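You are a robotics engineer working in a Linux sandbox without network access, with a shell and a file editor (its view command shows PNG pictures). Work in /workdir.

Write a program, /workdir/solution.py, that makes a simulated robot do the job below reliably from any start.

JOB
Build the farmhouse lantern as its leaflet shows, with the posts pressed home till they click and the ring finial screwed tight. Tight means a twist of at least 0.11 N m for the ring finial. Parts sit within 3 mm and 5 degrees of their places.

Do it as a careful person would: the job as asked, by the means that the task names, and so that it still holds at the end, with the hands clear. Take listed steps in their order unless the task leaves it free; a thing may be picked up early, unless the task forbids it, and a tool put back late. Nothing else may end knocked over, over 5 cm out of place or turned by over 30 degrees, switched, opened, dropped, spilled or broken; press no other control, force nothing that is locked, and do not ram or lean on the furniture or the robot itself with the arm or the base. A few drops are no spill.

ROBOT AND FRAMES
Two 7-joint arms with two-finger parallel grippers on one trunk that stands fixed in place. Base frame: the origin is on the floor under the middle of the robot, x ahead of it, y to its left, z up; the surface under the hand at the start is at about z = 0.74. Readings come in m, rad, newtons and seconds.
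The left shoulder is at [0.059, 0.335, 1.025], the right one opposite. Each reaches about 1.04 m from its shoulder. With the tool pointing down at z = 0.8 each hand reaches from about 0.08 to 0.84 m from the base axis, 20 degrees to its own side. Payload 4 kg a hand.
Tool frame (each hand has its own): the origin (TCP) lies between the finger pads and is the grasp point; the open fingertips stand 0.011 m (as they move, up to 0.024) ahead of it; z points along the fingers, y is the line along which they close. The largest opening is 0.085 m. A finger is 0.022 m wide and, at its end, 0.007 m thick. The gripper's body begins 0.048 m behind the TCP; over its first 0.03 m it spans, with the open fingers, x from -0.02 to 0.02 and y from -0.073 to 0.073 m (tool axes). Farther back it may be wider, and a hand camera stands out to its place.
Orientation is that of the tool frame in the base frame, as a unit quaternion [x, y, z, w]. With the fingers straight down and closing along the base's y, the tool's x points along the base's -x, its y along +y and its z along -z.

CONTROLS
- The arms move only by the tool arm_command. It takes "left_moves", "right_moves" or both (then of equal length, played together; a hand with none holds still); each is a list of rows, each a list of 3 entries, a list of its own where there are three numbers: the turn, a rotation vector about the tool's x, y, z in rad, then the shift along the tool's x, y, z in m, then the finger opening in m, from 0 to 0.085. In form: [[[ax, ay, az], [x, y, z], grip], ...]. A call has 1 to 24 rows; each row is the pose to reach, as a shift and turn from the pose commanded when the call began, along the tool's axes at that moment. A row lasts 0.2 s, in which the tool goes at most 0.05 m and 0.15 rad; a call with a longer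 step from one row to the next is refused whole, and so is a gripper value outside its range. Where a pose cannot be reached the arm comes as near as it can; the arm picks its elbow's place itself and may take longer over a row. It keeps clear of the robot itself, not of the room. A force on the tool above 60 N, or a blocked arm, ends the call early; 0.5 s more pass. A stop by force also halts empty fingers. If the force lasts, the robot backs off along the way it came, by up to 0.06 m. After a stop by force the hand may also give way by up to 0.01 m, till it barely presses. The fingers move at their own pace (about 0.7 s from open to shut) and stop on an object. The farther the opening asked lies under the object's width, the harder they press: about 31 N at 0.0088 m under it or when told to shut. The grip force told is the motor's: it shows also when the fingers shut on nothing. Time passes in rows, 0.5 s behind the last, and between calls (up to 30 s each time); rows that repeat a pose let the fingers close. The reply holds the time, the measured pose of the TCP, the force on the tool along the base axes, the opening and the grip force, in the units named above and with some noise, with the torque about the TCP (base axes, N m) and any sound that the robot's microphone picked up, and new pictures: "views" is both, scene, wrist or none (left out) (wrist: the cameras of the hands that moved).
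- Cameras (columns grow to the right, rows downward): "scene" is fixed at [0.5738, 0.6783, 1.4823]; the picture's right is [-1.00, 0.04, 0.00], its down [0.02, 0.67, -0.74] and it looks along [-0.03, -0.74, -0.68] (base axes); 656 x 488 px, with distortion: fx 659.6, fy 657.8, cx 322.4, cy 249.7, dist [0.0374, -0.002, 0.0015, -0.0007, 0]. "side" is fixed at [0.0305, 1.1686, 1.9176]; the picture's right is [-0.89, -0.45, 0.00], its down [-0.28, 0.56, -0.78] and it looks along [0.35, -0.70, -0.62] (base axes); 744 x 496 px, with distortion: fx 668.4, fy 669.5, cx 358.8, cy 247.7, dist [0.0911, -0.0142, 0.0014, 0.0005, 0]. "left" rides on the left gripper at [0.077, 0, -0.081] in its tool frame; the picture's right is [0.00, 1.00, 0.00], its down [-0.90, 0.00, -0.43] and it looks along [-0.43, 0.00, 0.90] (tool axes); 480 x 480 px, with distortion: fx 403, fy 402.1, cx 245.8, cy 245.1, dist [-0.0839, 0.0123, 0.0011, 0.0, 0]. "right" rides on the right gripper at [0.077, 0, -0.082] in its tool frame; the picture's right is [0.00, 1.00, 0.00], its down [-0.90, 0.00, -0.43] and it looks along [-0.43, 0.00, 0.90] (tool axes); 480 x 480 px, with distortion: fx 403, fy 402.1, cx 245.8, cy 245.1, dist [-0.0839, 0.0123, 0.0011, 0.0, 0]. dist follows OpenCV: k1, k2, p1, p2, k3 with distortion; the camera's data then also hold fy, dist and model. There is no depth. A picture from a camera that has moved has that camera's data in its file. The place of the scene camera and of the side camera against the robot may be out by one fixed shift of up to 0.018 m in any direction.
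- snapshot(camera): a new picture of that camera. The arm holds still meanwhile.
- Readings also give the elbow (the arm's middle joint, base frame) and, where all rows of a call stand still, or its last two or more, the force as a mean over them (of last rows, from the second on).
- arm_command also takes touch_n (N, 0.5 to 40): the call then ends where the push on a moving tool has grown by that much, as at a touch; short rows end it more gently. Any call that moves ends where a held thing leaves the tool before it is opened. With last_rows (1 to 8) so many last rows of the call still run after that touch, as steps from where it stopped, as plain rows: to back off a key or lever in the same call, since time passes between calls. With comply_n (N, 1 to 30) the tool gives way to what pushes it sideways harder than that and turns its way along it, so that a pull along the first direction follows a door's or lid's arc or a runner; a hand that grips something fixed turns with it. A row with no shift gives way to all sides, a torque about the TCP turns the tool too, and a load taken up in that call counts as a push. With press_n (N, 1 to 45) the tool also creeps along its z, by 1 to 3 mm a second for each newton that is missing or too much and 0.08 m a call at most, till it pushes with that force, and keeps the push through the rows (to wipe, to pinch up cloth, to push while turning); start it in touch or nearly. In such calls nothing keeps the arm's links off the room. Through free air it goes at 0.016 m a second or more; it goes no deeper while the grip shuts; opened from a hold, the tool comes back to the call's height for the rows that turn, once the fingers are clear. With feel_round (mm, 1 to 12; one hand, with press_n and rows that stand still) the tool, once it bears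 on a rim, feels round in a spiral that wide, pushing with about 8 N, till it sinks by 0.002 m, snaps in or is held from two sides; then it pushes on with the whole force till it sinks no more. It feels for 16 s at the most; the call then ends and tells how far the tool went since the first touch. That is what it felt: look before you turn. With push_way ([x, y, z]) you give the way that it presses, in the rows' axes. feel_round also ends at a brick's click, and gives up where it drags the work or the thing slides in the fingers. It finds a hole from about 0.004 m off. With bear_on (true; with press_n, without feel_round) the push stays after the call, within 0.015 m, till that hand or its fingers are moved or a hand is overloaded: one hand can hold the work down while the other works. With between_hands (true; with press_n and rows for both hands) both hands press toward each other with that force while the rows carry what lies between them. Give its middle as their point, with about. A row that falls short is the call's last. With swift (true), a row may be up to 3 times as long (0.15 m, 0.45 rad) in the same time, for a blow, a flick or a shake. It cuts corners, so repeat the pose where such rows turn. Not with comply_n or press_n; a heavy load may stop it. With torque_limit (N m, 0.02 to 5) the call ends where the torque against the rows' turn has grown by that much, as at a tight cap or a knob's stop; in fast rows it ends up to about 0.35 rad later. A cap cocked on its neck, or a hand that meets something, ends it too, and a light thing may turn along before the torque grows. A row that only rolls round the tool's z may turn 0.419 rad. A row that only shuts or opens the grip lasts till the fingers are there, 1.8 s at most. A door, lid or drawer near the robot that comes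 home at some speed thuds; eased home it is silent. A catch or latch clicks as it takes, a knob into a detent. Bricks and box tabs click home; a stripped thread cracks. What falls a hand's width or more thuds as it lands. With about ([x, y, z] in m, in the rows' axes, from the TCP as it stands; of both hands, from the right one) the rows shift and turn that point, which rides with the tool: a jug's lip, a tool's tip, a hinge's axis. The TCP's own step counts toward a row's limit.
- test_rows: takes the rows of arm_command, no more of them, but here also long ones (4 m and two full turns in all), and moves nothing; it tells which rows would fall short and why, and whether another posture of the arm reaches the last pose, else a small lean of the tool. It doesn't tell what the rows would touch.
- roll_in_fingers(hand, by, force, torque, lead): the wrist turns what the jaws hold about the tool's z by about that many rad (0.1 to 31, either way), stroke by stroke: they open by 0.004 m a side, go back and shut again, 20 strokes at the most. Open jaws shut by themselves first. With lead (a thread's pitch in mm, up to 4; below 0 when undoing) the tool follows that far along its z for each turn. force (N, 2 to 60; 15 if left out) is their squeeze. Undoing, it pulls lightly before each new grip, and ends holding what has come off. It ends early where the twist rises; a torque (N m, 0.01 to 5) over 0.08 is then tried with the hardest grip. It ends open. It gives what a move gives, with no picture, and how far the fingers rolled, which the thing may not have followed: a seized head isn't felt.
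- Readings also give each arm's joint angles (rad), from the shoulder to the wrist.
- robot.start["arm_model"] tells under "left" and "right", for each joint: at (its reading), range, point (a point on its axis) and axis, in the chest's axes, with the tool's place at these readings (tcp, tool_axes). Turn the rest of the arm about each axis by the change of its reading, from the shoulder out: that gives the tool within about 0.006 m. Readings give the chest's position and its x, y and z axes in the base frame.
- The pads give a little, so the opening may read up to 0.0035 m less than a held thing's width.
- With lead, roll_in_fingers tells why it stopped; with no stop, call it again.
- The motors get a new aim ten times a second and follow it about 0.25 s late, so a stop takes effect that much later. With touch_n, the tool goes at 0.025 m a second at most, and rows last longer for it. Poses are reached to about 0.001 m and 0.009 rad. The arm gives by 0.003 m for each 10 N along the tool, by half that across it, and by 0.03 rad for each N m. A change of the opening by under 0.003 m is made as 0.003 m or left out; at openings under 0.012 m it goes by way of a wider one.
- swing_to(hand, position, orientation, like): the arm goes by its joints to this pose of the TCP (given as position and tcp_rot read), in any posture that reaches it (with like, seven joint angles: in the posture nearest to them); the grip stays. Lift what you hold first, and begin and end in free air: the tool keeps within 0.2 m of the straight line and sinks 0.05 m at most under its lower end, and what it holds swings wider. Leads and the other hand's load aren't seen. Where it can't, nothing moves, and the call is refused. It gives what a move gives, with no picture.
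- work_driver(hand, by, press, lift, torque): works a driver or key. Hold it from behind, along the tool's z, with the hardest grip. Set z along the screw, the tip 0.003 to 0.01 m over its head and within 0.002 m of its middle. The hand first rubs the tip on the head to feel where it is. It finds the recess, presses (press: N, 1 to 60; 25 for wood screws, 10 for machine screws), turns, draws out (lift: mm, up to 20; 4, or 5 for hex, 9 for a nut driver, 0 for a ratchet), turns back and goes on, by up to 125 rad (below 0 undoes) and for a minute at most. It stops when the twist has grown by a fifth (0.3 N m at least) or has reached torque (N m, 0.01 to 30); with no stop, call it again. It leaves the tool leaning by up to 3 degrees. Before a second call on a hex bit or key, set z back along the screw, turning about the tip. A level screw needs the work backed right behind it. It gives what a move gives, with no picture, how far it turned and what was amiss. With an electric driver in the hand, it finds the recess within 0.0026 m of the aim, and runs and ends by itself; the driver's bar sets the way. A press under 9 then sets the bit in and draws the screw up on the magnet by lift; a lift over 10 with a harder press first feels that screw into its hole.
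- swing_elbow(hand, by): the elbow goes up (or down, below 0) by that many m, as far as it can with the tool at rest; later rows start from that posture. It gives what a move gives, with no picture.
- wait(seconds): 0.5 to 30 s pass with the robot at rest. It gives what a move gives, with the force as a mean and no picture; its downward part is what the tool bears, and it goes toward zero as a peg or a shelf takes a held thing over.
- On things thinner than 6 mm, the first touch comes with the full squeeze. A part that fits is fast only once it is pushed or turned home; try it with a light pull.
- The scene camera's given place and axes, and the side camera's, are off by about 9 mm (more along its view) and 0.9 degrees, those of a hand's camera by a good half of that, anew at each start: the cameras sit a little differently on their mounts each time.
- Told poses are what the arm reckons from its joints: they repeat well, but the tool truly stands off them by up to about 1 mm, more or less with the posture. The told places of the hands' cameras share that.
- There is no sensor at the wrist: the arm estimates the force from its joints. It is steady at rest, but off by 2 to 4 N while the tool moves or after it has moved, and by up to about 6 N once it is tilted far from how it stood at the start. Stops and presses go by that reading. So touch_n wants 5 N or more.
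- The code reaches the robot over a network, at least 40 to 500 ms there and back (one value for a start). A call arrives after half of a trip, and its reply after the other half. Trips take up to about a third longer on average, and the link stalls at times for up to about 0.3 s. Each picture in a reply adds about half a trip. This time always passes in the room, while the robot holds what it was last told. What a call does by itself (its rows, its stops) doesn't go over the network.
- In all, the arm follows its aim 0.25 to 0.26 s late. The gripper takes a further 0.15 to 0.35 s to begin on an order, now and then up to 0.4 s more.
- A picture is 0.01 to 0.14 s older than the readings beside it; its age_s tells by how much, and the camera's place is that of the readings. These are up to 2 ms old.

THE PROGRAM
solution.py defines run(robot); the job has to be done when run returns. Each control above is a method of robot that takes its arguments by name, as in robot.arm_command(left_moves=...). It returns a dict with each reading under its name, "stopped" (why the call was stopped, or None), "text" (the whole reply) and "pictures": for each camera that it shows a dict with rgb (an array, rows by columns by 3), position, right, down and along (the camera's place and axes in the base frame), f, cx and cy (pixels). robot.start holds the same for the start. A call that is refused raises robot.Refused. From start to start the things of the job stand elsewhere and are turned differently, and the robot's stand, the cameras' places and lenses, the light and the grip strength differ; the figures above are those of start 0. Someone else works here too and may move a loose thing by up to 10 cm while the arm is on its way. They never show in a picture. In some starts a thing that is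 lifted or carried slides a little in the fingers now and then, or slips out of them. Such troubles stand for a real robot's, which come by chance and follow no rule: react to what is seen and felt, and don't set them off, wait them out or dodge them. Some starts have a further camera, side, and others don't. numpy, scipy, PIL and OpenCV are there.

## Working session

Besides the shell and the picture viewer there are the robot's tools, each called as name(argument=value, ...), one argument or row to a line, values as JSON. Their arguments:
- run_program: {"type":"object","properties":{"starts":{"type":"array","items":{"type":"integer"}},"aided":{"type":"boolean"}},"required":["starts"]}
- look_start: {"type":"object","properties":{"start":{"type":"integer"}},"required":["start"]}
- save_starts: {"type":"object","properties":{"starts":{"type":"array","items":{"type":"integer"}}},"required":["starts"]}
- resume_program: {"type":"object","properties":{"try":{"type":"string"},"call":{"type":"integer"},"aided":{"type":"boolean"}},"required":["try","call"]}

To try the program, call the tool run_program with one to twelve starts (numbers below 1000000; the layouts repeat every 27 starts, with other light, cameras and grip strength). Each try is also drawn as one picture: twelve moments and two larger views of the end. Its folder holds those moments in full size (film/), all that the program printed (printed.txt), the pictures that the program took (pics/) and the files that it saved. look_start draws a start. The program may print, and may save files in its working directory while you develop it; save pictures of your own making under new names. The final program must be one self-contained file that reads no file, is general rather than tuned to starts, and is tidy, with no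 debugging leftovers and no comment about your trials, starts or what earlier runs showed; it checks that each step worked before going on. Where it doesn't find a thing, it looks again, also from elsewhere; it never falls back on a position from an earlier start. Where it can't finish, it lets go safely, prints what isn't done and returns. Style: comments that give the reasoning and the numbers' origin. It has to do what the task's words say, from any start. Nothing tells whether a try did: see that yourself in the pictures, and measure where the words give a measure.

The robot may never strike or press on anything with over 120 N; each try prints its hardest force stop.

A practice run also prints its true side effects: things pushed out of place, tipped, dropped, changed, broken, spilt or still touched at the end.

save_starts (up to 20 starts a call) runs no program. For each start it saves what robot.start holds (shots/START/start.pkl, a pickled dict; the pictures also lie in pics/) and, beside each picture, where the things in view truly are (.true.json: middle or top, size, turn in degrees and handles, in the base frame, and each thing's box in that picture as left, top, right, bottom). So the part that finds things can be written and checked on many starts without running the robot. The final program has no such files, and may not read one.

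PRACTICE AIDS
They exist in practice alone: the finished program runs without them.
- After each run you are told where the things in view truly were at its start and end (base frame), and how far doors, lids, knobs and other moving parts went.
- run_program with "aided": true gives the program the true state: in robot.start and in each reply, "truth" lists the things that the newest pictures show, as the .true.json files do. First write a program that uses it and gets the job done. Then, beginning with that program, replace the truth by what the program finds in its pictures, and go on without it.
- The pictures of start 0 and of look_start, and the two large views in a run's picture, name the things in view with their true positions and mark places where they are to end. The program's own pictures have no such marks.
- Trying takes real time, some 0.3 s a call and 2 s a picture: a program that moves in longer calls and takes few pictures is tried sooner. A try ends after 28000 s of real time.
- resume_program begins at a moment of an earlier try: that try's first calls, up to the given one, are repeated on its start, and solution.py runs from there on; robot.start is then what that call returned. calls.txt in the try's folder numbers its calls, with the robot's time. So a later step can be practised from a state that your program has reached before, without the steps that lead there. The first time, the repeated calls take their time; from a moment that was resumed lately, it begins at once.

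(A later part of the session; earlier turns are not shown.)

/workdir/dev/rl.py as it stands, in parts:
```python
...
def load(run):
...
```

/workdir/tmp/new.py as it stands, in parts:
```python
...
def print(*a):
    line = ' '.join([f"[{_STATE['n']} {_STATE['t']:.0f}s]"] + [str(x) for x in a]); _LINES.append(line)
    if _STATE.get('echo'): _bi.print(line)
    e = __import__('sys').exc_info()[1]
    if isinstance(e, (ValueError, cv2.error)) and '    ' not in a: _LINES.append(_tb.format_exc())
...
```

```bash
cd /workdir && grep -n "^\[4[6-9][0-9] \|^\[50[0-9] \|^\[51[0-9] " runs/033_start283/log.txt | cut -c1-220 | head -40; echo; grep -n "^\[4[2-6][0-9] " runs/033_start279/log.txt | cut -c1-220 | head -30; cat dev/s59.py | head -30
```

```text
238:[461 936s]      gauge_held top frame agree 0.97 lantern 0.92 slid [ 0.   -0.03  0.02  0.   -0.02 -0.04] base [-0.02 -0.15  0.12  0.15] 0.8s
239:[461 936s]      align feet [ 0.47 -0.42 14.79] turn [-0.16  0.12  0.05] 
240:[463 942s]      arm_command right stopped in row 14 (right hand): the force on the t  F [-0.1, 0.6, 0.4]
241:[463 942s]      sink feet [-0.21  0.11  0.16] turn [-0.04 -0.11  0.04]
242:[465 942s]      gauge_held top frame agree 0.95 lantern 0.89 slid [ 0.07 -0.    0.02 -0.01  0.03  0.04] base [ 0.02 -0.28 -0.21 -0.25] 0.9s
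243:[465 942s]      align feet [0.1 0.3 0.3] turn [-0.11 -0.11  0.01] 
244:[469 947s]      gauge_free top frame True agree 0.97 lantern 0.88 base [-0.01  0.25  0.18  0.27] error [ 0.05  0.06 -0.07 -0.1  -0.3   0.55] 
245:[469 947s] done: top frame
246:[472 955s]      approach right take lean 7 cam -39 at [ 0.55 -0.5   0.82] | leave lean 7 cam -0 at [ 0.66 -0.06  0.98]
247:[472 955s]      viewpoint left lean 75 cam -61 at [0.58 0.06 1.  ] 2.0s
248:[473 955s]      refine_askew roof edges 0.79 colour [0.84 0.94] moved [-0.27 -0.22  0.17 -0.8   0.29  0.21] 
249:[475 960s]      refine_askew roof edges 0.78 colour [0.78 0.89] moved [ 0.23 -0.05  0.01 -0.11  0.12 -0.1 ] 
250:[477 965s]      refine_askew roof edges 0.82 colour [0.77 0.82] moved [ 0.24 -0.   -0.03  0.35  0.1  -0.18] 
251:[480 970s]      take width 31.9 in hand [0.   0.06 0.   0.22 0.   0.75]
252:[481 971s]      swing_to right stopped (right hand): the held thing left the tool  F [0.9, 8.8, 5.7]
253:[481 971s] roof: stopped (right hand): the held thing left the tool; the commanded pose is now the measured one
254:[497 1010s]      follow_lantern True  0.5s
255:[497 1010s]      gauge_free roof False agree 0.14 lantern 0.85 base [ 0.   -0.09  0.06  0.25] error [0. 0. 0. 0. 0. 0.] 
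256:[500 1018s]      seek roof 1 8.5s [ 0.56 -0.48  0.79] tilt 0 
257:[502 1029s]      refine_askew roof edges 0.76 colour [0.9 1. ] moved [ 0.01  0.   -0.   -0.01  0.73  0.07] 
258:[505 1038s]      approach right take lean 7 cam -36 at [ 0.56 -0.48  0.82] | leave lean 7 cam -0 at [ 0.66 -0.06  0.98]
259:[505 1038s]      viewpoint left lean 75 cam -40 at [0.55 0.03 1.  ] 2.1s
260:[511 1052s]      refine_askew roof edges 0.80 colour [0.81 0.94] moved [-0.   -0.04  0.01  0.26 -0.04  0.13] 
261:[513 1055s]      refine_askew roof edges 0.80 colour [0.79 0.89] moved [-0.01  0.01 -0.02 -0.07 -0.04  0.11] 
262:[515 1059s]      refine_askew roof edges 0.79 colour [0.83 0.83] moved [-0.    0.    0.06  0.14  0.27 -0.32] 
263:[517 1064s]      take width 31.9 in hand [ 0.   -0.21  0.   -0.05  0.    0.08]

222:[426 858s]      refine_askew top frame edges 0.98 colour [0.85 0.78] moved [-2.22 -3.2   0.09  0.35  1.03  3.42] 
223:[428 860s]      refine_askew top frame edges 0.96 colour [0.71 0.66] moved [ 0.29 -0.2  -0.01  0.03  0.36  0.2 ] 
224:[430 863s]      refine_askew top frame edges 0.95 colour [0.55 0.48] moved [ 0.06 -0.05 -0.02 -0.1   0.04  0.03] 
225:[432 868s]      arm_command right stopped in row 4 (right hand): the held thing left  F [1.0, 0.6, -0.8]
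226:[432 868s] top frame: stopped in row 4 (right hand): the held thing left the tool; the commanded pose is now the measured one
227:[449 906s]      follow_lantern True  0.4s
228:[449 906s]      gauge_free top frame False agree 0.43 lantern 0.86 base [-0.07  0.63 -0.53  0.08] error [0. 0. 0. 0. 0. 0.] 
229:[451 911s]      seek top frame 1 4.3s [ 0.65 -0.38  0.76] tilt 4 
230:[456 924s]      refine_askew top frame edges 0.99 colour [0.92 1.  ] moved [ 0.01 -0.12  0.03 -0.29  0.97  0.15] 
231:[460 933s]      approach right take lean 4 cam -49 at [ 0.61 -0.42  0.78] | leave lean 0 cam 0 at [ 0.61 -0.07  0.93]
232:[460 933s]      viewpoint left lean 75 cam -60 at [0.54 0.11 1.  ] 3.4s
233:[466 949s]      refine_askew top frame edges 0.87 colour [0.86 0.8 ] moved [-0.57 -0.36 -0.12 -0.14  0.95  0.03] 
234:[468 952s]      refine_askew top frame edges 0.91 colour [0.7  0.66] moved [ 1.78 -0.05 -0.01  0.09  0.29 -1.66] 
exec(open('/workdir/dev/snap.py').read())
rows=pickle.load(open('/workdir/tmp/swings.pkl','rb'))
W=Builder(Still(tape('030_start241')[0][2]))
import collections
by=collections.defaultdict(list)
for r in rows:
    r['d']=np.abs(r['q1']-r['q0']).max();r['chain']=r['pn']=='swing_to' and r['ph']==r['h'];r['flip']=r['q0'][5]*r['q1'][5]<0
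c=[r for r in rows if r['chain'] and not r['flip']]
a,b=np.polyfit([r['d'] for r in c],[r['dt'] for r in c],1);print(a,b)
for r in rows: by[r['run']].append(r['dt']-a*r['d']-b)
for r in rows: r['ex']=r['dt']-a*r['d']-b-np.percentile(by[r['run']],20)
pickle.dump(rows,open('/workdir/tmp/swings2.pkl','wb'))
c=[r for r in rows if r['chain']]
print('nonflip',np.percentile([r['ex'] for r in c if not r['flip']],[0,5,50,95,99,100]),sum(not r['flip'] for r in c))
print('flip',np.percentile([r['ex'] for r in c if r['flip']],[0,5,50,75,90,95,99,100]),sum(r['flip'] for r in c))
def show(r):
    h=W.left if r['h']=='left' else W.right
    T=h.forward(np.linspace(r['q0'],r['q1'],30))[1];p=T[:,:3,3];ch=p[-1]-p[0]
    dev=norm(p-p[0]-np.clip((p-p[0])@ch/(ch@ch),0,1)[:,None]*ch).max();devp=norm(p-np.linspace(p[0],p[-1],30)).max()
    print(f"{r['ex']:.1f} {r['h'][0]}",np.round(r['q0'],1),np.round(r['q1']-r['q0'],1),f"dev {dev:.2f} {devp:.2f} len {norm(ch):.2f} sink {min(p[0,2],p[-1,2])-p[:,2].min():.2f} rot {apart(T[0],T[-1])[1]:.2f}")
np.set_printoptions(precision=1,floatmode='fixed')
S=sorted(c,key=lambda r:-r['ex'])
for r in S[:26]: show(r)
print()
for r in [r for r in S if r['flip'] and r['ex']<0.15][::14][:16]: show(r)
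print();show(next(r for r in rows if r['run']=='030_start241' and r['i']==524))
```

```bash
cd /workdir && cat > dev/calls.py <<'E'
import pickle,numpy as np,sys
np.set_printoptions(precision=1,suppress=True,linewidth=200)
L=pickle.load(open(f'/workdir/runs/{sys.argv[1]}/log.pkl','rb'))
for i in range(int(sys.argv[2]),int(sys.argv[3])):
    n,kw,r=L[i]
    k={a:b for a,b in kw.items() if 'moves' not in a and a not in('position','orientation','like','hand','push_way')}
    if isinstance(r,str) or 't' not in r: print(i,n,k,r if isinstance(r,str) else '');continue
    h='left' if 'left_moves' in kw else 'right' if 'right_moves' in kw else kw.get('hand')
    print(i,n,h,k,'t',round(r['t'],1),'P',np.array(r[h+'_position'])*1000,'to',np.array(kw.get('position',[]))*1000,'F',r[h+'_force'],'op',r[h+'_opening'],len(kw.get(h+'_moves',[])),r['stopped'] or '')
E
python3 dev/calls.py 033_start283 476 486; python3 dev/calls.py 033_start283 514 522; cat dev/s58.py
```

```text
476 arm_command right {'touch_n': 8} t 965.0 P [ 547.6 -502.4  819.6] to [] F [-0.6, 1.0, 0.7] op 0.0525 9 
477 snapshot {'camera': 'right'} 
478 arm_command right {'touch_n': 8} t 966.6 P [ 547.4 -500.6  819.4] to [] F [-1.0, 1.0, 1.0] op 0.0525 1 
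479 arm_command right {} t 967.9 P [ 547.6 -501.   819.7] to [] F [-2.1, 1.4, 0.5] op 0.0319 1 
480 arm_command right {} t 969.5 P [ 547.3 -501.3  851.9] to [] F [-1.5, 1.2, -1.4] op 0.0319 4 
481 swing_to right {} t 971.2 P [ 591.8 -444.2  894.5] to [ 646.4 -305.1 1002.2] F [0.9, 8.8, 5.7] op 0.0 0 stopped (right hand): the held thing left the tool; the commanded pose is now the measured one
482 arm_command right {} t 973.0 P [ 588.4 -453.2  891.6] to [] F [-1.3, 1.7, 1.2] op 0.0239 1 
483 arm_command right {} t 975.6 P [ 579.9 -458.8  962.1] to [] F [-0.9, 1.0, 0.6] op 0.0239 9 
484 arm_command right {} t 977.4 P [ 580.  -458.9  962. ] to [] F [-0.8, 1.2, 0.7] op 0.0853 1 
485 swing_to left {} t 980.8 P [668.4 285.1 967. ] to [667.7 284.9 966.4] F [1.7, -1.3, -1.8] op 0.0848 0 
514 arm_command right {'touch_n': 8} t 1059.0 P [ 559.  -478.   820.1] to [] F [-0.9, 0.7, 0.9] op 0.0525 9 
515 snapshot {'camera': 'right'} 
516 arm_command right {} t 1062.3 P [ 559.5 -478.3  820.3] to [] F [-0.6, 1.0, 1.0] op 0.0319 1 
517 arm_command right {} t 1063.9 P [ 559.3 -478.8  852.3] to [] F [-1.5, 0.8, -1.7] op 0.0319 4 
518 swing_to right {} t 1066.3 P [ 650.7 -292.5 1004.1] to [ 651.  -292.7 1003.5] F [-0.7, 0.3, -0.8] op 0.0319 0 
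519 swing_to right {} t 1068.8 P [ 659.   -65.  1041.9] to [ 659.2  -64.9 1042.1] F [-1.2, 0.3, -0.9] op 0.0319 0 
520 snapshot {'camera': 'right'} 
521 snapshot {'camera': 'left'} 
import pickle,glob,numpy as np
rows=[]
for f in sorted(glob.glob('/workdir/runs/0[23][0-9]_*/log.pkl')):
    if f.split('/')[-2]<'025': continue
    L=pickle.load(open(f,'rb'));prev=None;pn=None
    for i,(n,kw,r) in enumerate(L):
        if not(isinstance(r,dict) and 'left_position' in r):
            if n!='snapshot': pn=None
            continue
        if n=='swing_to' and prev is not None:
            h=kw['hand'];q0=np.array(prev[h+'_joint angles']);q1=np.array(r[h+'_joint angles'])
            rows.append(dict(run=f.split('/')[-2],i=i,h=h,q0=q0,q1=q1,dt=r['t']-prev['t'],pn=pn,ph=L[i-1][1].get('hand'),p0=np.array(prev[h+'_position']),p1=np.array(r[h+'_position']),other=np.array(prev[('left' if h=='right' else 'right')+'_joint angles']),stopped=r['stopped']))
        prev=r;pn=n
pickle.dump(rows,open('/workdir/tmp/swings.pkl','wb'))
print(len(rows))
import cv2
im=np.full((700,1300,3),255,np.uint8)
for r in rows:
    d=np.abs(r['q1']-r['q0']).max();chain=r['pn']=='swing_to' and r['ph']==r['h']
    flip=r['q0'][5]*r['q1'][5]<0
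    cv2.circle(im,(int(d*280),700-int(r['dt']*35)),3 if chain else 1,(0,0,255) if flip else (255,0,0),-1)
    if r['run']=='030_start241' and r['i']==524: cv2.circle(im,(int(d*280),700-int(r['dt']*35)),9,(0,160,0),2)
for k in range(0,20,2): cv2.putText(im,str(k),(0,700-k*35),0,0.5,(0,0,0))
for k in range(1,5): cv2.putText(im,str(k),(k*280,695),0,0.5,(0,0,0))
cv2.imwrite('/workdir/tmp/a.png',im)
```

```bash
cd /workdir && cat src/[a-z]_*.py > tmp/all.py && python3 - <<'E'
import ast,collections,re
s=open('tmp/all.py').read();t=ast.parse(s)
uses=collections.Counter()
for n in ast.walk(t):
    if isinstance(n,ast.Name) and isinstance(n.ctx,ast.Load): uses[n.id]+=1
    if isinstance(n,ast.Attribute) and isinstance(n.ctx,ast.Load): uses[n.attr]+=1
    if isinstance(n,ast.keyword) and n.arg: uses['kw:'+n.arg]+=1
for n in ast.walk(t):
    if isinstance(n,(ast.FunctionDef,ast.ClassDef)) and not uses[n.name] and not n.name.startswith('__'): print('unused def',n.name)
    if isinstance(n,(ast.Import,ast.ImportFrom)):
        for a in n.names:
            if not uses[(a.asname or a.name).split('.')[0]]: print('unused import',a.name)
    if isinstance(n,ast.Attribute) and isinstance(n.ctx,ast.Store) and not uses[n.attr]: print('unused attr',n.attr)
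    if isinstance(n,ast.FunctionDef):
        loads={m.id for m in ast.walk(n) if isinstance(m,ast.Name) and isinstance(m.ctx,ast.Load)}
        stores={m.id for m in ast.walk(n) if isinstance(m,ast.Name) and isinstance(m.ctx,ast.Store)}|{a.arg for a in n.args.args}
        u=stores-loads-{'_','self'}
        if u: print('unused local',n.name,u)
for n in t.body:
    if isinstance(n,ast.Assign):
        for m in ast.walk(n):
            if isinstance(m,ast.Name) and isinstance(m.ctx,ast.Store) and not uses[m.id]: print('unused global',m.id)
L=[len(l) for l in s.split('\n')]
print([ (k,sum(l>k for l in L)) for k in (100,110,120,130,140,150)])
print(re.findall(r'(?i).*\b(?:trial|start \d|run \d|earlier run|debug|todo|layout|truth)\b.*',s))
E
cat src/a_geom.py
```

```text
unused def run
[(100, 311), (110, 167), (120, 85), (130, 24), (140, 9), (150, 2)]
[]
"""Builds the farmhouse lantern in the leaflet's order: candle holder, wreath, candle, four posts
(each pressed till it clicks), four panels, top frame, roof, disc and ring finial.

Only the hands' cameras are used; they are calibrated on the base, and the parts are found by
fitting models of them to the pictures. One hand takes a part and holds it over its seat, the
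other looks on from the side, and both pictures together measure the one against the other.
Each step ends with a check by eye, ear or feel. After a mishap the table is surveyed anew and
the step is tried again.
"""
import heapq
from collections import namedtuple
from contextlib import suppress
from functools import cached_property, lru_cache
from itertools import islice, product as product_of

import cv2
import numpy as np
from scipy.ndimage import uniform_filter
from scipy.spatial import ConvexHull
from scipy.spatial.transform import Rotation

MM = 0.001
DEG = np.pi / 180
X, Y, Z = np.eye(3)


class Mishap(Exception):
    """A step went wrong in a way that a fresh look and another try may mend."""


class Askew(Mishap):
    """Seen from near, a part lies otherwise than the grasp was planned for. Nothing else is amiss."""


class NoWay(Mishap):
    """An arm can't get to where it was to go. Nothing else is amiss."""


# ------------------------------------------------------------------------------------------
# Rigid motions, as 4 x 4 matrices
# ------------------------------------------------------------------------------------------

def norm(v):
    return np.linalg.norm(v, axis=-1)


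def unit(v):
    v = np.asarray(v, float)
    return v / np.maximum(norm(v), 1e-12)[..., None]


def pose(axes=None, place=(0, 0, 0)):
    T = np.eye(4)
    if axes is not None:
        T[:3, :3] = axes
    T[:3, 3] = place
    return T


def shift(*by):
    return pose(place=by[0] if len(by) == 1 else by)


def turn(rotation_vector):
    return pose(cv2.Rodrigues(np.asarray(rotation_vector, float))[0])


def turn_about(point, rotation_vector):
    return shift(point) @ turn(rotation_vector) @ shift(-np.asarray(point))


def inv(T):
    return pose(T[:3, :3].T, -T[:3, :3].T @ T[:3, 3])


def apply(T, points):
    return np.asarray(points, float) @ T[:3, :3].T + T[:3, 3]


def rotvec(T):
    return Rotation.from_matrix(T[:3, :3]).as_rotvec()


def to_six(T):
    return np.r_[rotvec(T), T[:3, 3]]


def from_six(v):
    return shift(v[3:]) @ turn(v[:3])


def apart(A, B):
    """The distance and the angle between two poses."""
    return norm(A[:3, 3] - B[:3, 3]), norm(rotvec(inv(A) @ B))


def between(A, B, share):
    return A @ from_six(to_six(inv(A) @ B) * share)


def angle_between(a, b):
    return float(np.arctan2(norm(np.cross(a, b)), np.dot(a, b)))


def swing(a, b):
    """The shortest turn that takes direction a to direction b."""
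    axis = np.cross(a, b)
    if norm(axis) < 1e-9:
        axis = np.cross(a, X if abs(unit(a)[0]) < 0.9 else Y)
    return turn(unit(axis) * angle_between(a, b))


def wrap(angle, period=2 * np.pi):
    return (angle + period / 2) % period - period / 2


def heading(v):
    return np.arctan2(v[..., 1], v[..., 0])


def level(angle):
    """The horizontal unit vector with this heading."""
    return np.array([np.cos(angle), np.sin(angle), 0.0])


def upright(place, yaw=0.0):
    return shift(place) @ turn(Z * yaw)


def raised(T, by):
    return shift(0, 0, by) @ T


def backed(T, by):
    """A tool pose, drawn back along its fingers."""
    return T @ shift(0, 0, -by)


def tilt_of(T):
    return angle_between(T[:3, 2], Z)


def yaw_of(T):
    return heading((swing(T[:3, 2], Z) @ T)[:3, 0])


# ------------------------------------------------------------------------------------------
# Shapes: sampled edges (to compare with pictures) and convex solids (to hide and to hit)
# ------------------------------------------------------------------------------------------

def rectangle(half_x, half_y, z, x=0.0, y=0.0):
    return np.array([[x + a * half_x, y + b * half_y, z] for a, b in ((1, -1), (1, 1), (-1, 1), (-1, -1))])


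def circle(radius, z, x=0.0, y=0.0, count=None):
    count = count or (48 if radius > 15 else 16)
    a = np.arange(count) * 2 * np.pi / count
    return np.c_[x + radius * np.cos(a), y + radius * np.sin(a), np.full(count, float(z))]


def box(half_x, half_y, low, high, x=0.0, y=0.0):
    return np.vstack([rectangle(half_x, half_y, low, x, y), rectangle(half_x, half_y, high, x, y)])


class Solid:
    """The convex hull of some points (mm), kept as planes (m): normals @ p <= offsets inside."""

    def __init__(self, *points):
        points = np.vstack(points) * MM
        hull = ConvexHull(points)
        planes = np.unique(np.round(hull.equations, 6), axis=0)
        self.corners, self.triangles = points[hull.vertices], points[hull.simplices]
        self.normals, self.offsets = planes[:, :3], -planes[:, 3]
        self.middle = self.corners.mean(0)
        self.radius = norm(self.corners - self.middle).max()

    @cached_property
    def points(self):
        """Its middle and points along its edges. Of two solids that overlap, one has some in the other."""
        spacing = max(3 * MM, self.radius / 12)
        a, b = self.triangles.reshape(-1, 3), np.roll(self.triangles, 1, 1).reshape(-1, 3)
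        shares = np.linspace(0, 1, int(2 * self.radius / spacing) + 2)[:, None, None]
        points = (a + shares * (b - a)).reshape(-1, 3)
        return np.vstack([self.middle, self.corners, points[np.unique(np.round(points / spacing), axis=0, return_index=True)[1]]])

    def distance(self, points):
        """Below zero inside; outside never more than the true distance."""
        return (points @ self.normals.T - self.offsets).max(-1)

    def hides(self, eye, points, grow):
        """Which points lie behind this solid, grown by a margin, as seen from the eye."""
        rays = points - eye
        lengths = norm(rays)
        towards = self.middle - eye
        near = towards @ towards - np.maximum(rays @ towards / lengths, 0) ** 2 < (self.radius + 2 * abs(grow)) ** 2
        hidden = np.zeros(len(points), bool)
        if near.any():
            rate = rays[near] @ self.normals.T
            room = self.offsets + grow - self.normals @ eye
            at = room / np.where(np.abs(rate) < 1e-12, 1e-12, rate)
            enter = np.where(rate < 0, at, 0.0).max(1)
            leave = np.where(rate >= 0, at, np.inf).min(1)
            hidden[near] = (enter < leave) & (enter < 1 - 3 * max(grow, 0) / lengths[near])
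        return hidden


class Shape:
    """Built from measures in mm. Every edge sample knows the normals of its two faces, which
    tell from any side whether it is an outline, a crease or hidden. Of what is added while
    dark is set only the outline counts, since black faces barely differ. A leafy shape is
    matched to the green in a picture, smoothed over the size of its leaves."""

    def __init__(self, dark=False, leaves=0.0, spacing=2.0):
        self.dark, self.leaves, self.spacing = dark, leaves * MM, spacing
        self.solids = []
        self.samples = np.zeros((0, 14))  # place, direction, two normals, sharp, dark

    @cached_property
    def corners(self):
        return np.vstack([solid.corners for solid in self.solids])

    @cached_property
    def middle(self):
        return (self.corners.min(0) + self.corners.max(0)) / 2

    def edge(self, a, b, face, other_face, sharp=True):
        a, b = np.asarray(a, float), np.asarray(b, float)
        count = max(1, round(norm(b - a) / self.spacing))
        points = a + (np.arange(count)[:, None] + 0.5) / count * (b - a)
        rest = np.r_[unit(b - a), unit(face), unit(other_face), sharp and not self.dark, self.dark]
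        self.samples = np.vstack([self.samples, np.c_[points * MM, np.tile(rest, (count, 1))]])

    def solid(self, *corners):
        self.solids.append(Solid(*corners))

    def loft(self, low, high, draw="low high sides", hole=False, solid=True, below=None, above=None):
        """The wall between two loops that run anticlockwise. below and above are the loops that
        the surface goes on to, where it doesn't end in a flat cap."""
        def walls(a, b):
            return unit(np.cross(np.roll(a + b, -1, 0) - a - b, b - a)) * (-1 if hole else 1)

        axis = unit(np.cross(low - low.mean(0), np.roll(low, -1, 0) - low.mean(0)).sum(0))
        wall = walls(low, high)
        under = np.tile(-axis, (len(low), 1)) if below is None else walls(below, low)
        over = np.tile(axis, (len(low), 1)) if above is None else walls(high, above)
        for i in range(len(low)):
            j = (i + 1) % len(low)
            if "low" in draw:
                self.edge(low[i], low[j], wall[i], under[i])
            if "high" in draw:
                self.edge(high[i], high[j], wall[i], over[i])
            if "sides" in draw:
                self.edge(low[j], high[j], wall[i], wall[j], sharp=wall[i] @ wall[j] < 0.85)
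        if solid and not hole:
            step = max(1, len(low) // 24)
            self.solid(low[::step], high[::step])

    def torus(self, radius, tube, where, count):
        """A ring round the z axis of where (whose place is in mm). Leaves stand off by a quarter of their size."""
        def surface(tube, many):
            return [apply(where, circle(radius + tube * np.cos(a), tube * np.sin(a), count=count))
                    for a in np.linspace(0, 2 * np.pi, many, endpoint=False)]

        loops = surface(tube + self.leaves / MM / 4, 24)
        for k, loop in enumerate(loops):
            ahead = np.roll(loop, -1, 0) - loop
            faces = unit(np.cross(ahead, loop - loops[k - 1])), unit(np.cross(ahead, loops[(k + 1) % 24] - loop))
            rows = np.c_[(loop + ahead / 2) * MM, unit(ahead), faces[0], faces[1], np.zeros(count), np.full(count, self.dark)]
            self.samples = np.vstack([self.samples, rows])
        step = count // 12
        for i in range(0, count, step):
            self.solid(*[loop[[i, (i + step) % count]] for loop in surface(tube, 8)])


class Body:
    """Solids at a pose, and how much further off than usual the hands keep from them."""

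    def __init__(self, solids, T, padding=0.0):
        self.solids, self.T, self.padding = solids, T, padding


class Room:
    """Bodies, made ready for asking how near something comes to them."""

    def __init__(self, bodies):
        self.items = [(solid, inv(body.T), body.padding) for body in bodies for solid in body.solids]
        self.normals = np.vstack([solid.normals @ back[:3, :3] for solid, back, _ in self.items])
        self.offsets = np.concatenate([solid.offsets - solid.normals @ back[:3, 3] + padding for solid, back, padding in self.items])
        self.firsts = np.cumsum([0] + [len(solid.offsets) for solid, _, _ in self.items[:-1]])

    def distances(self, points):
        return np.maximum.reduceat(points @ self.normals.T - self.offsets, self.firsts, axis=1)

    def gap(self, solids, T, enough):
        """The least distance of these solids from the room, or enough if it is more."""
        rough = self.distances(apply(T, [s.middle for s in solids])) - np.array([[s.radius] for s in solids])
        least = enough
        for i, k in sorted(np.argwhere(rough < enough), key=lambda pair: rough[tuple(pair)]):
            if rough[i, k] >= least or least < 0:
                break
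            other, back, padding = self.items[k]
            M = back @ T
            close = min(other.distance(apply(M, solids[i].points)).min(), solids[i].distance(apply(inv(M), other.points)).min())
            least = min(least, max(close - padding, rough[i, k]))
        return least
```

```bash
cd /workdir && cat src/e_find.py src/f_scene.py
```

```text
# ------------------------------------------------------------------------------------------
# Finding parts by their colour and their silhouette
# ------------------------------------------------------------------------------------------

def ramp(x, zero, one):
    return np.clip((x - zero) / (one - zero), 0, 1)


def colours(image):
    """How white, black and green each pixel is, from 0 to 1. Hue and brightness are taken as
    logarithms against the wooden board in the same picture, which cancels the camera's cast
    and exposure. Against the board the table is 0.65 less warm and the white parts 0.35 less."""
    r, g, b = np.log(image + 6).transpose(2, 0, 1)
    warm, red, light = r - b, r - g, (r + g + b) / 3
    lit = light > np.percentile(light, 90) - 0.9
    wood = lit & (warm > 0.33) & (red > 0.1)
    ground = wood | (lit & (warm < -0.08))
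    green = ramp(g - np.maximum(r, b), 0.0, 0.1) * ramp(g - (r + b) / 2, 0.1, 0.18)
    warm = warm - (np.median(warm[wood]) if wood.mean() > 0.03 else 0.48)
    red = red - (np.median(red[wood]) if wood.mean() > 0.03 else 0.17)
    light = light - np.median(light[ground] if ground.mean() > 0.05 else light[lit])
    no_wood, no_table = ramp(red, -0.035, -0.075), ramp(warm, -0.56, -0.47)
    # Black faces that mirror the lamps are nearly as bright as the table in the shade.
    black = np.maximum(ramp(light, -0.85, -1.15), no_wood * ramp(light, -0.42 + 0.15 * no_table, -0.62 + 0.15 * no_table))
    white = no_wood * no_table * ramp(light, -0.8, -0.55)
    return {"white": white * (1 - green), "black": black * (1 - green), "green": green, "any": np.maximum.reduce([white, black, green])}


def silhouette(view, solids, T, size, corner=(0, 0), scale=1.0):
    """A mask of the pixels that solids cover, in a window of the picture at some scale."""
    mask = np.zeros((size[1], size[0]), np.uint8)
    points = apply(inv(view.T) @ T, np.vstack([solid.corners for solid in solids]))
    pixels = np.round(((view.pixels(points) + 0.5 - corner) * scale - 0.5) * 8).astype(np.int32)
    first = 0
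    for solid in solids:
        these = slice(first, first + len(solid.corners))
        first = these.stop
        if points[these, 2].max() > 0.01:
            cv2.fillConvexPoly(mask, cv2.convexHull(pixels[these]), 1, cv2.LINE_8, 3)
    return mask


def grown(mask, by):
    return cv2.dilate(mask, cv2.getStructuringElement(cv2.MORPH_ELLIPSE, (2 * by + 1, 2 * by + 1)))


def uncovered(view, bodies):
    """1 for the pixels that none of these bodies comes near, else 0."""
    covered = sum((silhouette(view, body.solids, body.T, view.size) for body in bodies), np.zeros(view.size[::-1], np.uint8))
    return 1 - grown((covered > 0).astype(np.uint8), 2).astype(np.float32)


class Scan:
    """What one view says about a colour: +1 where it shows, -1 where it doesn't, and 0 where it
    isn't known, since the robot or something that is accounted for stands there."""

    GRAIN = 1.5 * MM   # the size of a pixel at which silhouettes are compared

    def __init__(self, view, colour, known):
        self.view, self.known = view, (known * uncovered(view, view.screens)).astype(np.float32)
        self.signs = (2 * view.colours[colour].astype(np.float32) - 1) * self.known

    def window(self, image, corner, size, scale):
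        M = np.array([[1, 0, corner[0] * scale], [0, 1, corner[1] * scale]]) / scale + [[0, 0, 0.5 / scale - 0.5]] * 2
        return cv2.warpAffine(image, M, tuple(size), flags=cv2.INTER_LINEAR | cv2.WARP_INVERSE_MAP)

    def template(self, shape, T):
        """Weights that sum to 1/2 inside the silhouette and to -1/2 in a band round it."""
        points = apply(inv(self.view.T) @ T, shape.corners)
        pixels = self.view.pixels(points)
        if points[:, 2].min() < 0.03 or (pixels.max(0) < 0).any() or (pixels.min(0) > self.view.size).any():
            return None
        scale = min(1.0, points[:, 2].mean() / self.view.focal[0] / self.GRAIN)
        corner = pixels.min(0) - 6 / scale
        size = (np.ptp(pixels, axis=0) * scale + 12).astype(int)
        inner = silhouette(self.view, shape.solids, T, size, corner, scale)
        band = grown(inner, 4) - grown(inner, 1)
        return (inner / inner.sum() - band / band.sum()).astype(np.float32) / 2, corner, size, scale

    def verdict(self, shape, T):
        """How well the silhouette fits (1 at best), and the share of it that could be seen. A clear
        band counts only as far as the inside shows too."""
        made = self.template(shape, T)
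        if made is None:
            return 0.0, 0.0
        weights, *frame = made
        known = self.window(self.known, *frame)
        inside, both = (np.maximum(weights, 0) * known).sum(), (np.abs(weights) * known).sum()
        share = min(both, 2.5 * inside)
        return float((weights * self.window(self.signs, *frame)).sum() * share / max(both, 1e-6)), float(share)

    def slide(self, shape, T, reach):
        """The best score within reach of a pose, sliding on the level, and the pose that has it."""
        made = self.template(shape, T)
        if made is None:
            return 0.0, T
        weights, corner, size, scale = made
        rim = int(reach / self.GRAIN)
        area = self.window(self.signs, corner - rim / scale, size + 2 * rim, scale)
        _, score, _, best = cv2.minMaxLoc(cv2.matchTemplate(area, weights, cv2.TM_CCORR))
        middle = apply(T, shape.middle)
        moved = self.view.on_plane(self.view.project(middle) + (np.array(best) - rim) / scale, middle[2])[0]
        return score, shift(moved - middle) @ T

    def scores(self, shape, T, moves):
        """The score after each of these small shifts of a pose."""
        made = self.template(shape, T)
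        if made is None:
            return np.zeros(len(moves))
        weights, corner, size, scale = made
        middle = apply(T, shape.middle)
        steps = (self.view.project(middle + moves) - self.view.project(middle)) * scale
        rim = min(int(np.abs(steps).max()) + 1, 60)
        area = self.window(self.signs, corner - rim / scale, size + 2 * rim, scale)
        return sample(cv2.matchTemplate(area, weights, cv2.TM_CCORR), steps + rim)

    def promising(self, shape, T, reach):
        """Whether there is enough of the colour near a pose to make up half the silhouette."""
        made = self.template(shape, T)
        if made is None:
            return False
        weights, corner, size, scale = made
        rim = int(reach / self.GRAIN) + (size.max() - size) // 2
        return (self.window(self.signs, corner - rim / scale, size + 2 * rim, scale) > 0).sum() > 0.45 * (weights > 0).sum()


def verdict(scans, shape, T):
    """The silhouette's fit over several views. What is less than 0.8 in sight loses in proportion."""
    scores, shares = np.array([scan.verdict(shape, T) for scan in scans]).T
    return float(scores @ shares / max(shares @ shares, 0.8 * shares.max(), 1e-6)), float(shares.max())


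def lattice(*steps):
    return np.stack(np.meshgrid(*steps, indexing="ij"), -1)


def clumps(scans, grid, size, count):
    """The middles of the largest clumps of a grid's points at which two or more views show the colour and none denies it."""
    votes = np.zeros(grid.shape[:3])
    for scan in scans:
        pixels = scan.view.project(grid)
        signs = sample(grown(cv2.blur(scan.signs, (3, 3)), 3), pixels) * scan.view.inside(pixels)
        votes += np.minimum(signs, 3 * signs)
    hull, found = np.clip(votes - 1.2, 0, 2), []
    for _ in range(count):
        peak = grid[np.unravel_index(uniform_filter(hull, max(3, int(size / norm(grid[1, 0, 0] - grid[0, 0, 0])))).argmax(), hull.shape)]
        near = hull * (norm(grid - peak) < size)
        if near.sum() > 5:
            found.append(np.average(grid.reshape(-1, 3), 0, near.ravel()))
        hull = hull - near
    return found


def tumbled(scans, kind, centre, reach, count):
    """The poses near a point, turned anyhow, whose silhouettes fit best: 600 turns at random, and
    then the best of them again with smaller and smaller changes. The best level ones go with them."""
    shape, dice, cube = kind.shape, np.random.default_rng(0), lattice(*[np.linspace(-1, 1, 13)] * 3).reshape(-1, 3)

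    def placed(T, reach):
        scores = np.mean([scan.scores(shape, T, cube * reach) for scan in scans], 0) - 0.01 * norm(cube)
        return scores.max(), shift(cube[scores.argmax()] * reach) @ T

    def best_of(found):
        best = []
        for score, T in sorted(found, key=lambda f: -f[0]):
            if len(best) < count and all(apart(T, other)[1] > 12 * DEG for _, other in best):
                best.append((score, T))
        return best

    best = best_of([placed(pose(axes, centre) @ shift(-shape.middle), reach) for axes in Rotation.random(600, dice).as_matrix()])
    for spread in (10, 6, 3):
        best = best_of(best + [placed(turn_about(apply(T, shape.middle), dice.normal(0, spread * DEG, 3)) @ T, 12 * MM)
                               for _, T in best for _ in range(10)])
    for rest in kind.rests:
        best += best_of([placed(upright(centre, yaw * DEG) @ rest @ shift(-shape.middle), reach) for yaw in range(0, 360, 8)])[:2]
    return [T for _, T in best]


# ------------------------------------------------------------------------------------------
# What is known of the table
# ------------------------------------------------------------------------------------------

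class Part:
    """One part. Its pose is kept relative to its host: the hand that holds it, the base that it
    is fitted to, or nothing while it lies loose."""

    def __init__(self, kind, T):
        self.kind, self.host, self.local = kind, None, T
        self.width = 0.0      # between the pads, when it was taken
        self.proof = 0.0      # how well the looks so far bear out which end is its top
        self.anchor = None    # the part that carries it, once it is fitted
        self.place = None     # the middle of its seat, in that part's frame

    @property
    def T(self):
        return self.local if self.host is None else self.host.T @ self.local

    @property
    def middle(self):
        return apply(self.T, self.kind.shape.middle)

    def pass_to(self, host):
        self.local = self.T if host is None else inv(host.T) @ self.T
        self.host = host

    def settle(self, T):
        """Whatever a fit says, a fitted part sits level and within its play, give or take 0.5 mm."""
        home, play = self.anchor.T @ self.place, self.kind.play + 0.5 * MM
        error = inv(home) @ T
        self.local = inv(self.host.T) @ home @ upright(np.clip(error[:3, 3], -play, play) * [1, 1, 0], yaw_of(error))

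    def body(self):
        return Body(self.kind.shape.solids, self.T)


def board_shape():
    """Origin: the middle of the top face. Its rear edge merges with the leaflet's foot."""
    s = Shape()
    s.solid(box(165, 420, -9, 0))
    s.edge((-165, -420, 0), (-165, 420, 0), Z, -X)
    for side in (1, -1):
        s.edge((-165, side * 420, 0), (165, side * 420, 0), Z, side * Y)
    return s


BOARD = board_shape()
# Round the board: the table, the leaflet on its stand, the walls behind it and to its right, and a shelf overhead.
TABLE = [Solid(box(520, 900, -60, -9))]
LEAFLET = [Solid(box(100, 215, -9, -3, 268), box(15, 215, 250, 260, 353))]
WALLS = [Solid(box(1000, 50, -100, 1500, 0, -660)), Solid(box(50, 1000, -100, 1500, 420)), Solid(box(130, 1000, 730, 770, 270))]
# On the board: a pin, the disc's block, the racks of the posts and the panels, and two rails.
FIXTURES = ([Solid(circle(3, 0, -130, -118, 8), circle(3, 8.5, -130, -118, 8)), Solid(box(13.5, 13.5, 0, 8, -125, 118)),
             Solid(box(122.5, 20, 0, 16, -7.5, 190))] + [Solid(box(10, 55, 0, 15, x, 320)) for x in (-105, -40, 25, 90)]
            + [Solid(box(35, 4, 0, 8, 75, y)) for y in (-281, -389)])
TRUNK = [Solid(box(200, 450, 0, 900))]
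UNSEEN = [Solid(box(330, 700, 0, 160))]   # as high as a post in its rack
LIFTED = {POST: 4 * MM, DISC: 8 * MM}      # by the rack and the block
KIT = [(FRAME, 1), (ROOF, 1), (WREATH, 1), (CANDLE, 1), (PANEL, 4), (POST, 4), (HOLDER, 1), (DISC, 1), (FINIAL, 1)]


def shaken(view, turn_sigma=0.08 * DEG, shift_sigma=0.6 * MM):
    """A view's chain with the error of the arm's told pose as an unknown."""
    return [view.chain[0], Unknown(np.eye(4), turn_sigma, shift_sigma)] + view.chain[1:]


# A fitted pose, the share of its edges that the pictures show, and how much edge there should be.
Fit = namedtuple("Fit", "T edges length")


class Scene:
    # Silhouette and edges score up to 1 each. Together, parts in place score 1.3 to 2, or less when
    # half hidden; a part of another kind scores up to 1.3, and chance fits stay under 0.95.
    SURE, LIKELY, POSSIBLE = 1.45, 1.15, 0.95
    CELL = 0.05

    def __init__(self, table_height):
        self.board = shift(0.6, 0, table_height + 9 * MM)
        self.base = None
        self.parts = []
        self.wary, self.last_seen = True, None

    def loose(self, kind=None):
        return [p for p in self.parts if p.host is None and p is not self.base and kind in (None, p.kind)]

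    def fitted(self, *kinds):
        return [p for p in self.parts if p.host is self.base and (p.kind in kinds or not kinds)]

    def missing(self):
        return [kind for kind, count in KIT if sum(p.kind is kind for p in self.parts) < count]

    def others(self, *but):
        return [p.body() for p in self.parts if p not in but]

    def obstacles(self, *but):
        """All that a hand has to keep off. While a part is missing it may be anywhere on the table."""
        return ([Body(p.kind.shape.solids, p.T, 2 * MM if p.host is None else 0) for p in self.parts if p not in but]
                + [Body(TABLE + BOARD.solids, self.board), Body(LEAFLET, self.board, 8 * MM), Body(WALLS, self.board, 20 * MM),
                   Body(FIXTURES, self.board, 1.5 * MM), Body(TRUNK, np.eye(4))] + [Body(UNSEEN, self.board)] * self.wary)

    def scans(self, views, kind, *but):
        known = self.others(*but) + ([Body(LEAFLET, self.board)] if self.base else [])
        return [Scan(view, kind.colour, uncovered(view, known)) for view in views]

    def keen_scan(self, view, kind):
        """A scan that also shows a part in front of parts of another colour: those may hide it, but if
        its colour shows on them, it lies in front. The white base shows only round holder and wreath."""
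        known, white = uncovered(view, [Body(LEAFLET, self.board)]), kind.colour == self.base.kind.colour
        mat = self.fitted(HOLDER, WREATH) * white
        for part in set(self.parts) - set(mat):
            shown = view.colours[kind.colour] * (part.kind.colour != kind.colour)
            if part is self.base and white:
                shown = 1 - grown(uncovered(view, [p.body() for p in mat]), 5)
            known = known * np.maximum(uncovered(view, [part.body()]), shown)
        return Scan(view, kind.colour, known)
< truncated lines 297-313 >
... Turn in steps that move the outermost point by 5 mm.
            count = int(np.ceil(period * norm(apply(lying, shape.corners)[:, :2]).max() / (5 * MM)))
            for cell in cells:
                first = self.resting(kind, upright(cell) @ lying)
                for scan in scans:
                    if scan.promising(shape, first, 0.6 * self.CELL):
                        turned = [turn_about(cell, Z * period * k / count) @ first for k in range(count)]
                        found += sorted((scan.slide(shape, T, 0.6 * self.CELL) for T in turned), key=lambda f: -f[0])[:2]
        distinct = []
        for score, T in sorted(found, key=lambda f: -f[0]):
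            if score > 0.25 and all(not self.alike(kind, T, other) for other in distinct):
                distinct.append(T)
        return distinct

    @staticmethod
    def alike(kind, A, B, distance=8 * MM, angle=20 * DEG):
        return norm(apply(A, kind.shape.middle) - apply(B, kind.shape.middle)) < distance and apart(kind.nearest(A, B), B)[1] < angle

    def fitting(self, kind, T, views, others, spread, lean):
        """Fit a loose part's edges, starting from a guess."""
        middle = apply(T, kind.shape.middle)
        moved = Unknown(shift(middle), [lean, lean, 10 * DEG], [spread, spread, 0.7 * MM + lean * 0.02])
        chain = [moved, shift(-middle) @ T]
        sights = [Sight(view, kind.shape, backwards(shaken(view)) + chain, others) for view in views]
        sights = [sight for sight in sights if len(sight.samples) > 10]
        if not sights:
            return Fit(T, 0.0, 1.0)
        first = np.clip(max(1.2 * spread * s.view.focal[0] / norm(s.view.T[:3, 3] - middle) for s in sights), 4, 20)
        fit(sights, np.geomspace(first, 1.5, 8))
        return Fit(product(chain), agreement(sights, 1.5), sum(sight.vote.sum() for sight in sights if len(sight.samples)))

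    def refine(self, kind, T, views, but=(), spread=5 * MM):
        """The best fit near a guess. Most parts lie flat, so a fit that is free to tilt has to be
        clearly better. Edges that run side by side can trap a fit, so a poor one starts anew."""
        others, middle = self.others(*but), apply(T, kind.shape.middle)
        best = self.fitting(kind, T, views, others, spread, spread * 1.2 * DEG / MM)
        down = min((rest[2, :3] for rest in kind.rests), key=lambda up: angle_between(T[:3, :3] @ up, Z))
        flat = self.resting(kind, turn_about(middle, rotvec(swing(T[:3, :3] @ down, Z))) @ T)
        on_fixture = tilt_of(flat) > 30 * DEG and Room([Body(FIXTURES, self.board)]).gap(kind.shape.solids, flat, 0.0) < -2 * MM
        if apart(flat, T)[1] < 12 * DEG and abs(apply(flat, kind.shape.middle) - middle)[2] < 8 * MM and not on_fixture:
            bonus, radius = 0.06, norm((apply(flat, kind.shape.corners) - middle)[:, :2]).max()
            steps = [shift(4 * MM * np.array(way)) for way in ((0, 0, 0), X, -X, Y, -Y)]
            steps += [turn_about(middle, Z * by * MM / radius) for by in (5, -5, 10)]
            for step in steps:
                again = self.fitting(kind, step @ flat, views, others, min(spread, 3 * MM), 0.2 * DEG)
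                if again.edges + bonus > best.edges:
                    best, bonus = again, -0.06
                if best.edges > 0.85:
                    break
        return best

    def refine_askew(self, kind, T, views, but=(), spread=5 * MM):
        """As refine, but a part that fits poorly may also lie across the board's edge or lean on
        something. With so many starts, false fits agree by up to 0.75. What stands in a rack can't
        lean, though a post may be turned far otherwise, and a panel seen edge-on always fits poorly."""
        best, others = self.refine(kind, T, views, but, spread), self.others(*but)

        def best_of(start, turns):
            starts = [self.resting(kind, turn_about(apply(start, kind.shape.middle), by * DEG) @ start) for by in turns]
            return max((self.fitting(kind, S, views, others, 4 * MM, 8 * DEG) for S in starts), key=lambda found: found.edges)

        if kind is POST and best.edges < 0.8:
            best = max([best] + [self.refine(kind, T @ turn(Z * by * DEG), views, but, spread) for by in (30, -30)], key=lambda found: found.edges)
        if best.edges > (0.45 if kind in (POST, PANEL) and tilt_of(best.T) < 5 * DEG else 0.8):
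            return best
        leaning = best_of(best.T, [by * level(way * DEG) for by in (15, 30) for way in range(0, 360, 45)])
        leaning = best_of(leaning.T, [by * Z for by in (0, 10, -10, 20, -20)])
        return leaning if leaning.edges > max(best.edges + 0.12, 0.78) else best

    def way_round(self, part, views):
        """Over 0 if a part's marks show where its pose puts them, under 0 if they show with its ends swapped."""
        kind, others, balance = part.kind, self.others(part), 0.0
        for view in views:
            T = self.fitting(kind, part.T, [view], others, 1.5 * MM, 1 * DEG).T
            for sign, way in ((1, T), (-1, kind.upended(T))):
                hits, expected = Sight(view, kind.marks, backwards(view.chain) + [way], others).matched(1.2)
                balance += sign * (hits - expected / 2)
        return balance

    def coloured(self, part, T, views):
        """Whether a part at this pose has its colour wherever it is in sight. Of a true one 0.65 has, or more."""
        points = apply(T, np.vstack([(solid.points + solid.middle) / 2 for solid in part.kind.shape.solids]))
        seen = [sample(view.colours[part.kind.colour], view.project(points))[~view.hidden(points, self.others(part)) & view.inside(view.project(points))]
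                for view in views]
        return np.concatenate(seen + [[0.5]]).mean() > 0.3

    def gone(self, part, view):
        """Whether a view shows plainly that a part is not where it was."""
        score, share = verdict(self.scans([view], part.kind, part), part.kind.shape, part.T)
        return share > 0.6 and score < 0.2 and self.fitting(part.kind, part.T, [view], self.others(part), 2 * MM, 2 * DEG).edges < 0.35

    def stray(self, kind, views, scans, centre, reach):
        """The best fit near a point of a part that may lie anyhow, so long as something bears it; or None.
        Of two fits that agree alike, the one that accounts for more edges is the true one, or else
        the more upright one. Flat parts look the same upside down."""
        others, shape = self.others(), kind.shape
        room = Room(others + [Body(TABLE + BOARD.solids + FIXTURES, self.board)])

        def borne(T):
            return room.gap(shape.solids, T, 20 * MM) < 8 * MM and room.distances(apply(T, shape.corners)).min() > -8 * MM

        def best_of(starts, known=()):
            fits = [self.fitting(kind, T, views, others, 4 * MM, 6 * DEG) for T in starts if len(kind.rests) > 1 or T[2, 2] > 0]
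            fits = [found for found in fits if found.edges > 0.5 and borne(found.T)] + list(known)
            longest = max((found.length for found in fits), default=1.0)
            return max(fits, default=None, key=lambda found: (found.edges - 0.4) * found.length / longest
                       + 0.5 * verdict(scans, shape, found.T)[0] + 0.05 * found.T[2, 2])

        # A silhouette hardly tells one end from the other, or how a part is turned about its own axis.
        best = best_of(way for T in tumbled(scans, kind, centre, reach, 8) for way in (T, kind.upended(T)))
        return best and best_of((best.T @ turn(Z * by * DEG) for by in (0, 15, -15, 30, -30)), [best])

    def strays(self, kind, views):
        """Parts that lie on or against other things, wherever their colour clumps over the table: how well
        silhouette and edges fit, and the pose. Being so free, such fits agree 0.08 better by chance."""
        x, z, size = self.board[0, 3], self.board[2, 3], np.ptp(kind.shape.corners, axis=0).max()
        grid = lattice(*(np.arange(low, high, 8 * MM) for low, high in ((0.25, x + 0.25), (-0.6, 0.6), (z - 5 * MM, z + 0.26))))
        scans = [self.keen_scan(view, kind) for view in views]
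        fits = [self.stray(kind, views, scans, centre, max(24 * MM, 0.3 * size)) for centre in clumps(scans, grid, size, 3)]
        return [(verdict(scans, kind.shape, found.T)[0], found.edges - 0.08, found.T) for found in fits if found and found.edges > 0.6]

    def seek(self, kind, views, bar, count=1, fallen=False):
        """The poses of up to so many parts of a kind that the views show and nothing accounts for."""
        rests = kind.rests if fallen or kind is FINIAL else kind.rests[:1]
        scans = self.scans(views, kind)
        fits = [self.refine(kind, self.resting(kind, T), views) for T in self.guesses(kind, scans, rests, self.board[:3, 3], 0.65)[:2 * count + 3]]
        judged = [(verdict(scans, kind.shape, T)[0], edges, T) for T, edges, _ in fits]
        if fallen and sum(score > 0.6 and edges > 0.8 for score, edges, _ in judged) < count:
            judged += self.strays(kind, views)
        judged = [(score + edges, T) for score, edges, T in judged if score > 0.45 and edges > 0.35 and score + edges > bar]
        found, known = [], [p.T for p in self.parts if p.kind is kind]
        for _, T in sorted(judged, key=lambda j: -j[0]):
            if all(Room([Body(kind.shape.solids, other)]).gap(kind.shape.solids, T, MM) > -MM for other in known + found):
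                found.append(T)
        return found[:count]

    def take_stock(self, views, bars=(SURE, LIKELY), fallen=False):
        """Add the parts that are missing and that the views show. Sure ones go first, and of those
        the large ones, so that their pixels are accounted for before the others are looked for."""
        for bar in bars:
            for kind, count in KIT:
                lacking = count - sum(p.kind is kind for p in self.parts)
                if lacking:
                    self.parts += [Part(kind, T) for T in self.seek(kind, views, bar, lacking, fallen)]

    def levelled(self, T):
        """A pose of the base, set flat on the board, with its x axis the one that points ahead."""
        return upright([*T[:2, 3], self.board[2, 3] + 24 * MM], wrap(yaw_of(T), np.pi / 2))

    def calibrate(self, views):
        """Fit the base and both cameras' mounts together. Each view alone would let a mount's
        error pass for a shift of the base; views from several sides tell the two apart. From afar
        a camera's turn and shift look much the same, so then its own hand's pads join in."""
        base = Unknown(self.levelled(self.base.T), [0.05 * DEG, 0.05 * DEG, 3 * DEG], [10 * MM, 10 * MM, 3 * MM])
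        mounts = {view.hand: Unknown(view.hand.mount, 0.6 * DEG, 6 * MM) for view in views}
        pads = {hand: Unknown(np.eye(4), 0.1 * DEG, 0.25 * MM) for hand in mounts}
        for view in views:
            view.chain[1] = mounts[view.hand]
        far = [Sight(view, BASE.shape, backwards(shaken(view, 0.05 * DEG, 0.5 * MM)) + [base]) for view in views]
        fit(far, np.geomspace(20, 2, 8))
        near = [Sight(View(view.picture, view.chain), PADS, [Inverse(mounts[view.hand]), pads[view.hand]]) for view in views]
        fit(far + near, np.geomspace(24, 1.5, 12))
        for view in views:
            view.hand.mount = view.chain[1] = mounts[view.hand].T
        self.base.local = base.T
        return min(agreement(far), agreement(near))

    def find_board(self, views):
        """The base stands near the middle of the board, squared to it."""
        board = Unknown(upright(self.base.T[:3, 3] - 24 * MM * Z, wrap(yaw_of(self.base.T), np.pi / 2)) @ shift(20 * MM * X),
                        [1e-4, 1e-4, 3 * DEG], [20 * MM, 20 * MM, 1e-4])
        fit([Sight(view, BOARD, backwards(shaken(view)) + [board]) for view in views], (25, 18, 12, 8, 5, 3, 2))
        self.board = board.T

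    def lantern_guesses(self, views):
        """Poses from which to fit the lantern: where it was, round about there, since its many
        upright edges can trap a fit, and where its silhouette shows."""
        here, built = self.levelled(self.base.T), [self.base] + self.fitted()
        yield here
        yield from (here @ upright(10 * MM * level(k * np.pi / 3), yaw * DEG) for yaw in (0, -7, 7) for k in range(6))
        shape = Shape()
        for part in built:
            for solid in part.kind.shape.solids:
                shape.solid(apply(inv(self.base.T) @ part.T, solid.corners) / MM)
        kind = Kind("lantern", shape, "any", 4, [-Z])
        yield from self.guesses(kind, self.scans(views, kind, *built), [turn(Z * (yaw_of(here) - np.pi / 4))], here[:3, 3], 0.1)[:12]

    def follow_lantern(self, views):
        """Fit the base anew, with all that is built on it. False if it isn't to be seen."""
        best, found = 0.65, None
        for guess in self.lantern_guesses(views):
            base = Unknown(self.levelled(guess), [0.05 * DEG, 0.05 * DEG, 5 * DEG], [10 * MM, 10 * MM, 1 * MM])
            chains = {self.base: [base], **{part: [base, part.local] for part in self.fitted()}}
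            bodies = {part: Body(part.kind.shape.solids, product(chains.get(part, [part.T]))) for part in self.parts}
            eyes = [backwards(shaken(view)) for view in views]
            sights = [Sight(view, part.kind.shape, eye + chain, [body for p, body in bodies.items() if p is not part])
                      for part, chain in chains.items() if part.kind.colour == "white" for view, eye in zip(views, eyes)]
            fit(sights, np.geomspace(12, 1.5, 8))
            if agreement(sights) > best:
                best, found = agreement(sights), base.T
            if best > 0.8:
                break
        if found is not None:
            self.base.local = found
        return found is not None

    def bare_spots(self, view, count=3):
        """Places on the board with room round them, on which a picture shows nothing, not even a shadow's edge."""
        grid = apply(self.board, [(x, y, 0) for x in np.arange(-0.12, 0.121, 0.02) for y in np.arange(-0.38, 0.381, 0.02)])
        # A hand needs 40 mm beside the lantern, and can't reach what lies behind it.
        lantern = Body([Solid(box(210, 110, -24, 200, 100))], self.levelled(self.base.T))
        room = Room(self.others() + [Body(FIXTURES, self.board), lantern])
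        room = room.distances(grid + 10 * MM * Z).min(1)
        light = cv2.GaussianBlur(np.log(view.image.mean(2) + 6), (0, 0), 1.0)
        edges = cv2.morphologyEx(light, cv2.MORPH_GRADIENT, np.ones((5, 5)))
        pixels = view.project(grid[:, None] + np.vstack([circle(r, 0, count=24) for r in (3, 8, 13, 18, 23)]) * MM)
        cost = sample(edges, pixels).max(1) / 0.03 + np.maximum(0.07 - room, 0) / 0.008 + np.maximum(grid[:, 0] - 0.6, 0) / 0.06
        spots = []
        for k in np.argsort(cost):
            if room[k] > 0.03 and view.inside(pixels[k]).all() and all(norm(grid[k] - spot) > 0.05 for spot in spots):
                spots.append(grid[k])
        return spots[:count]
```

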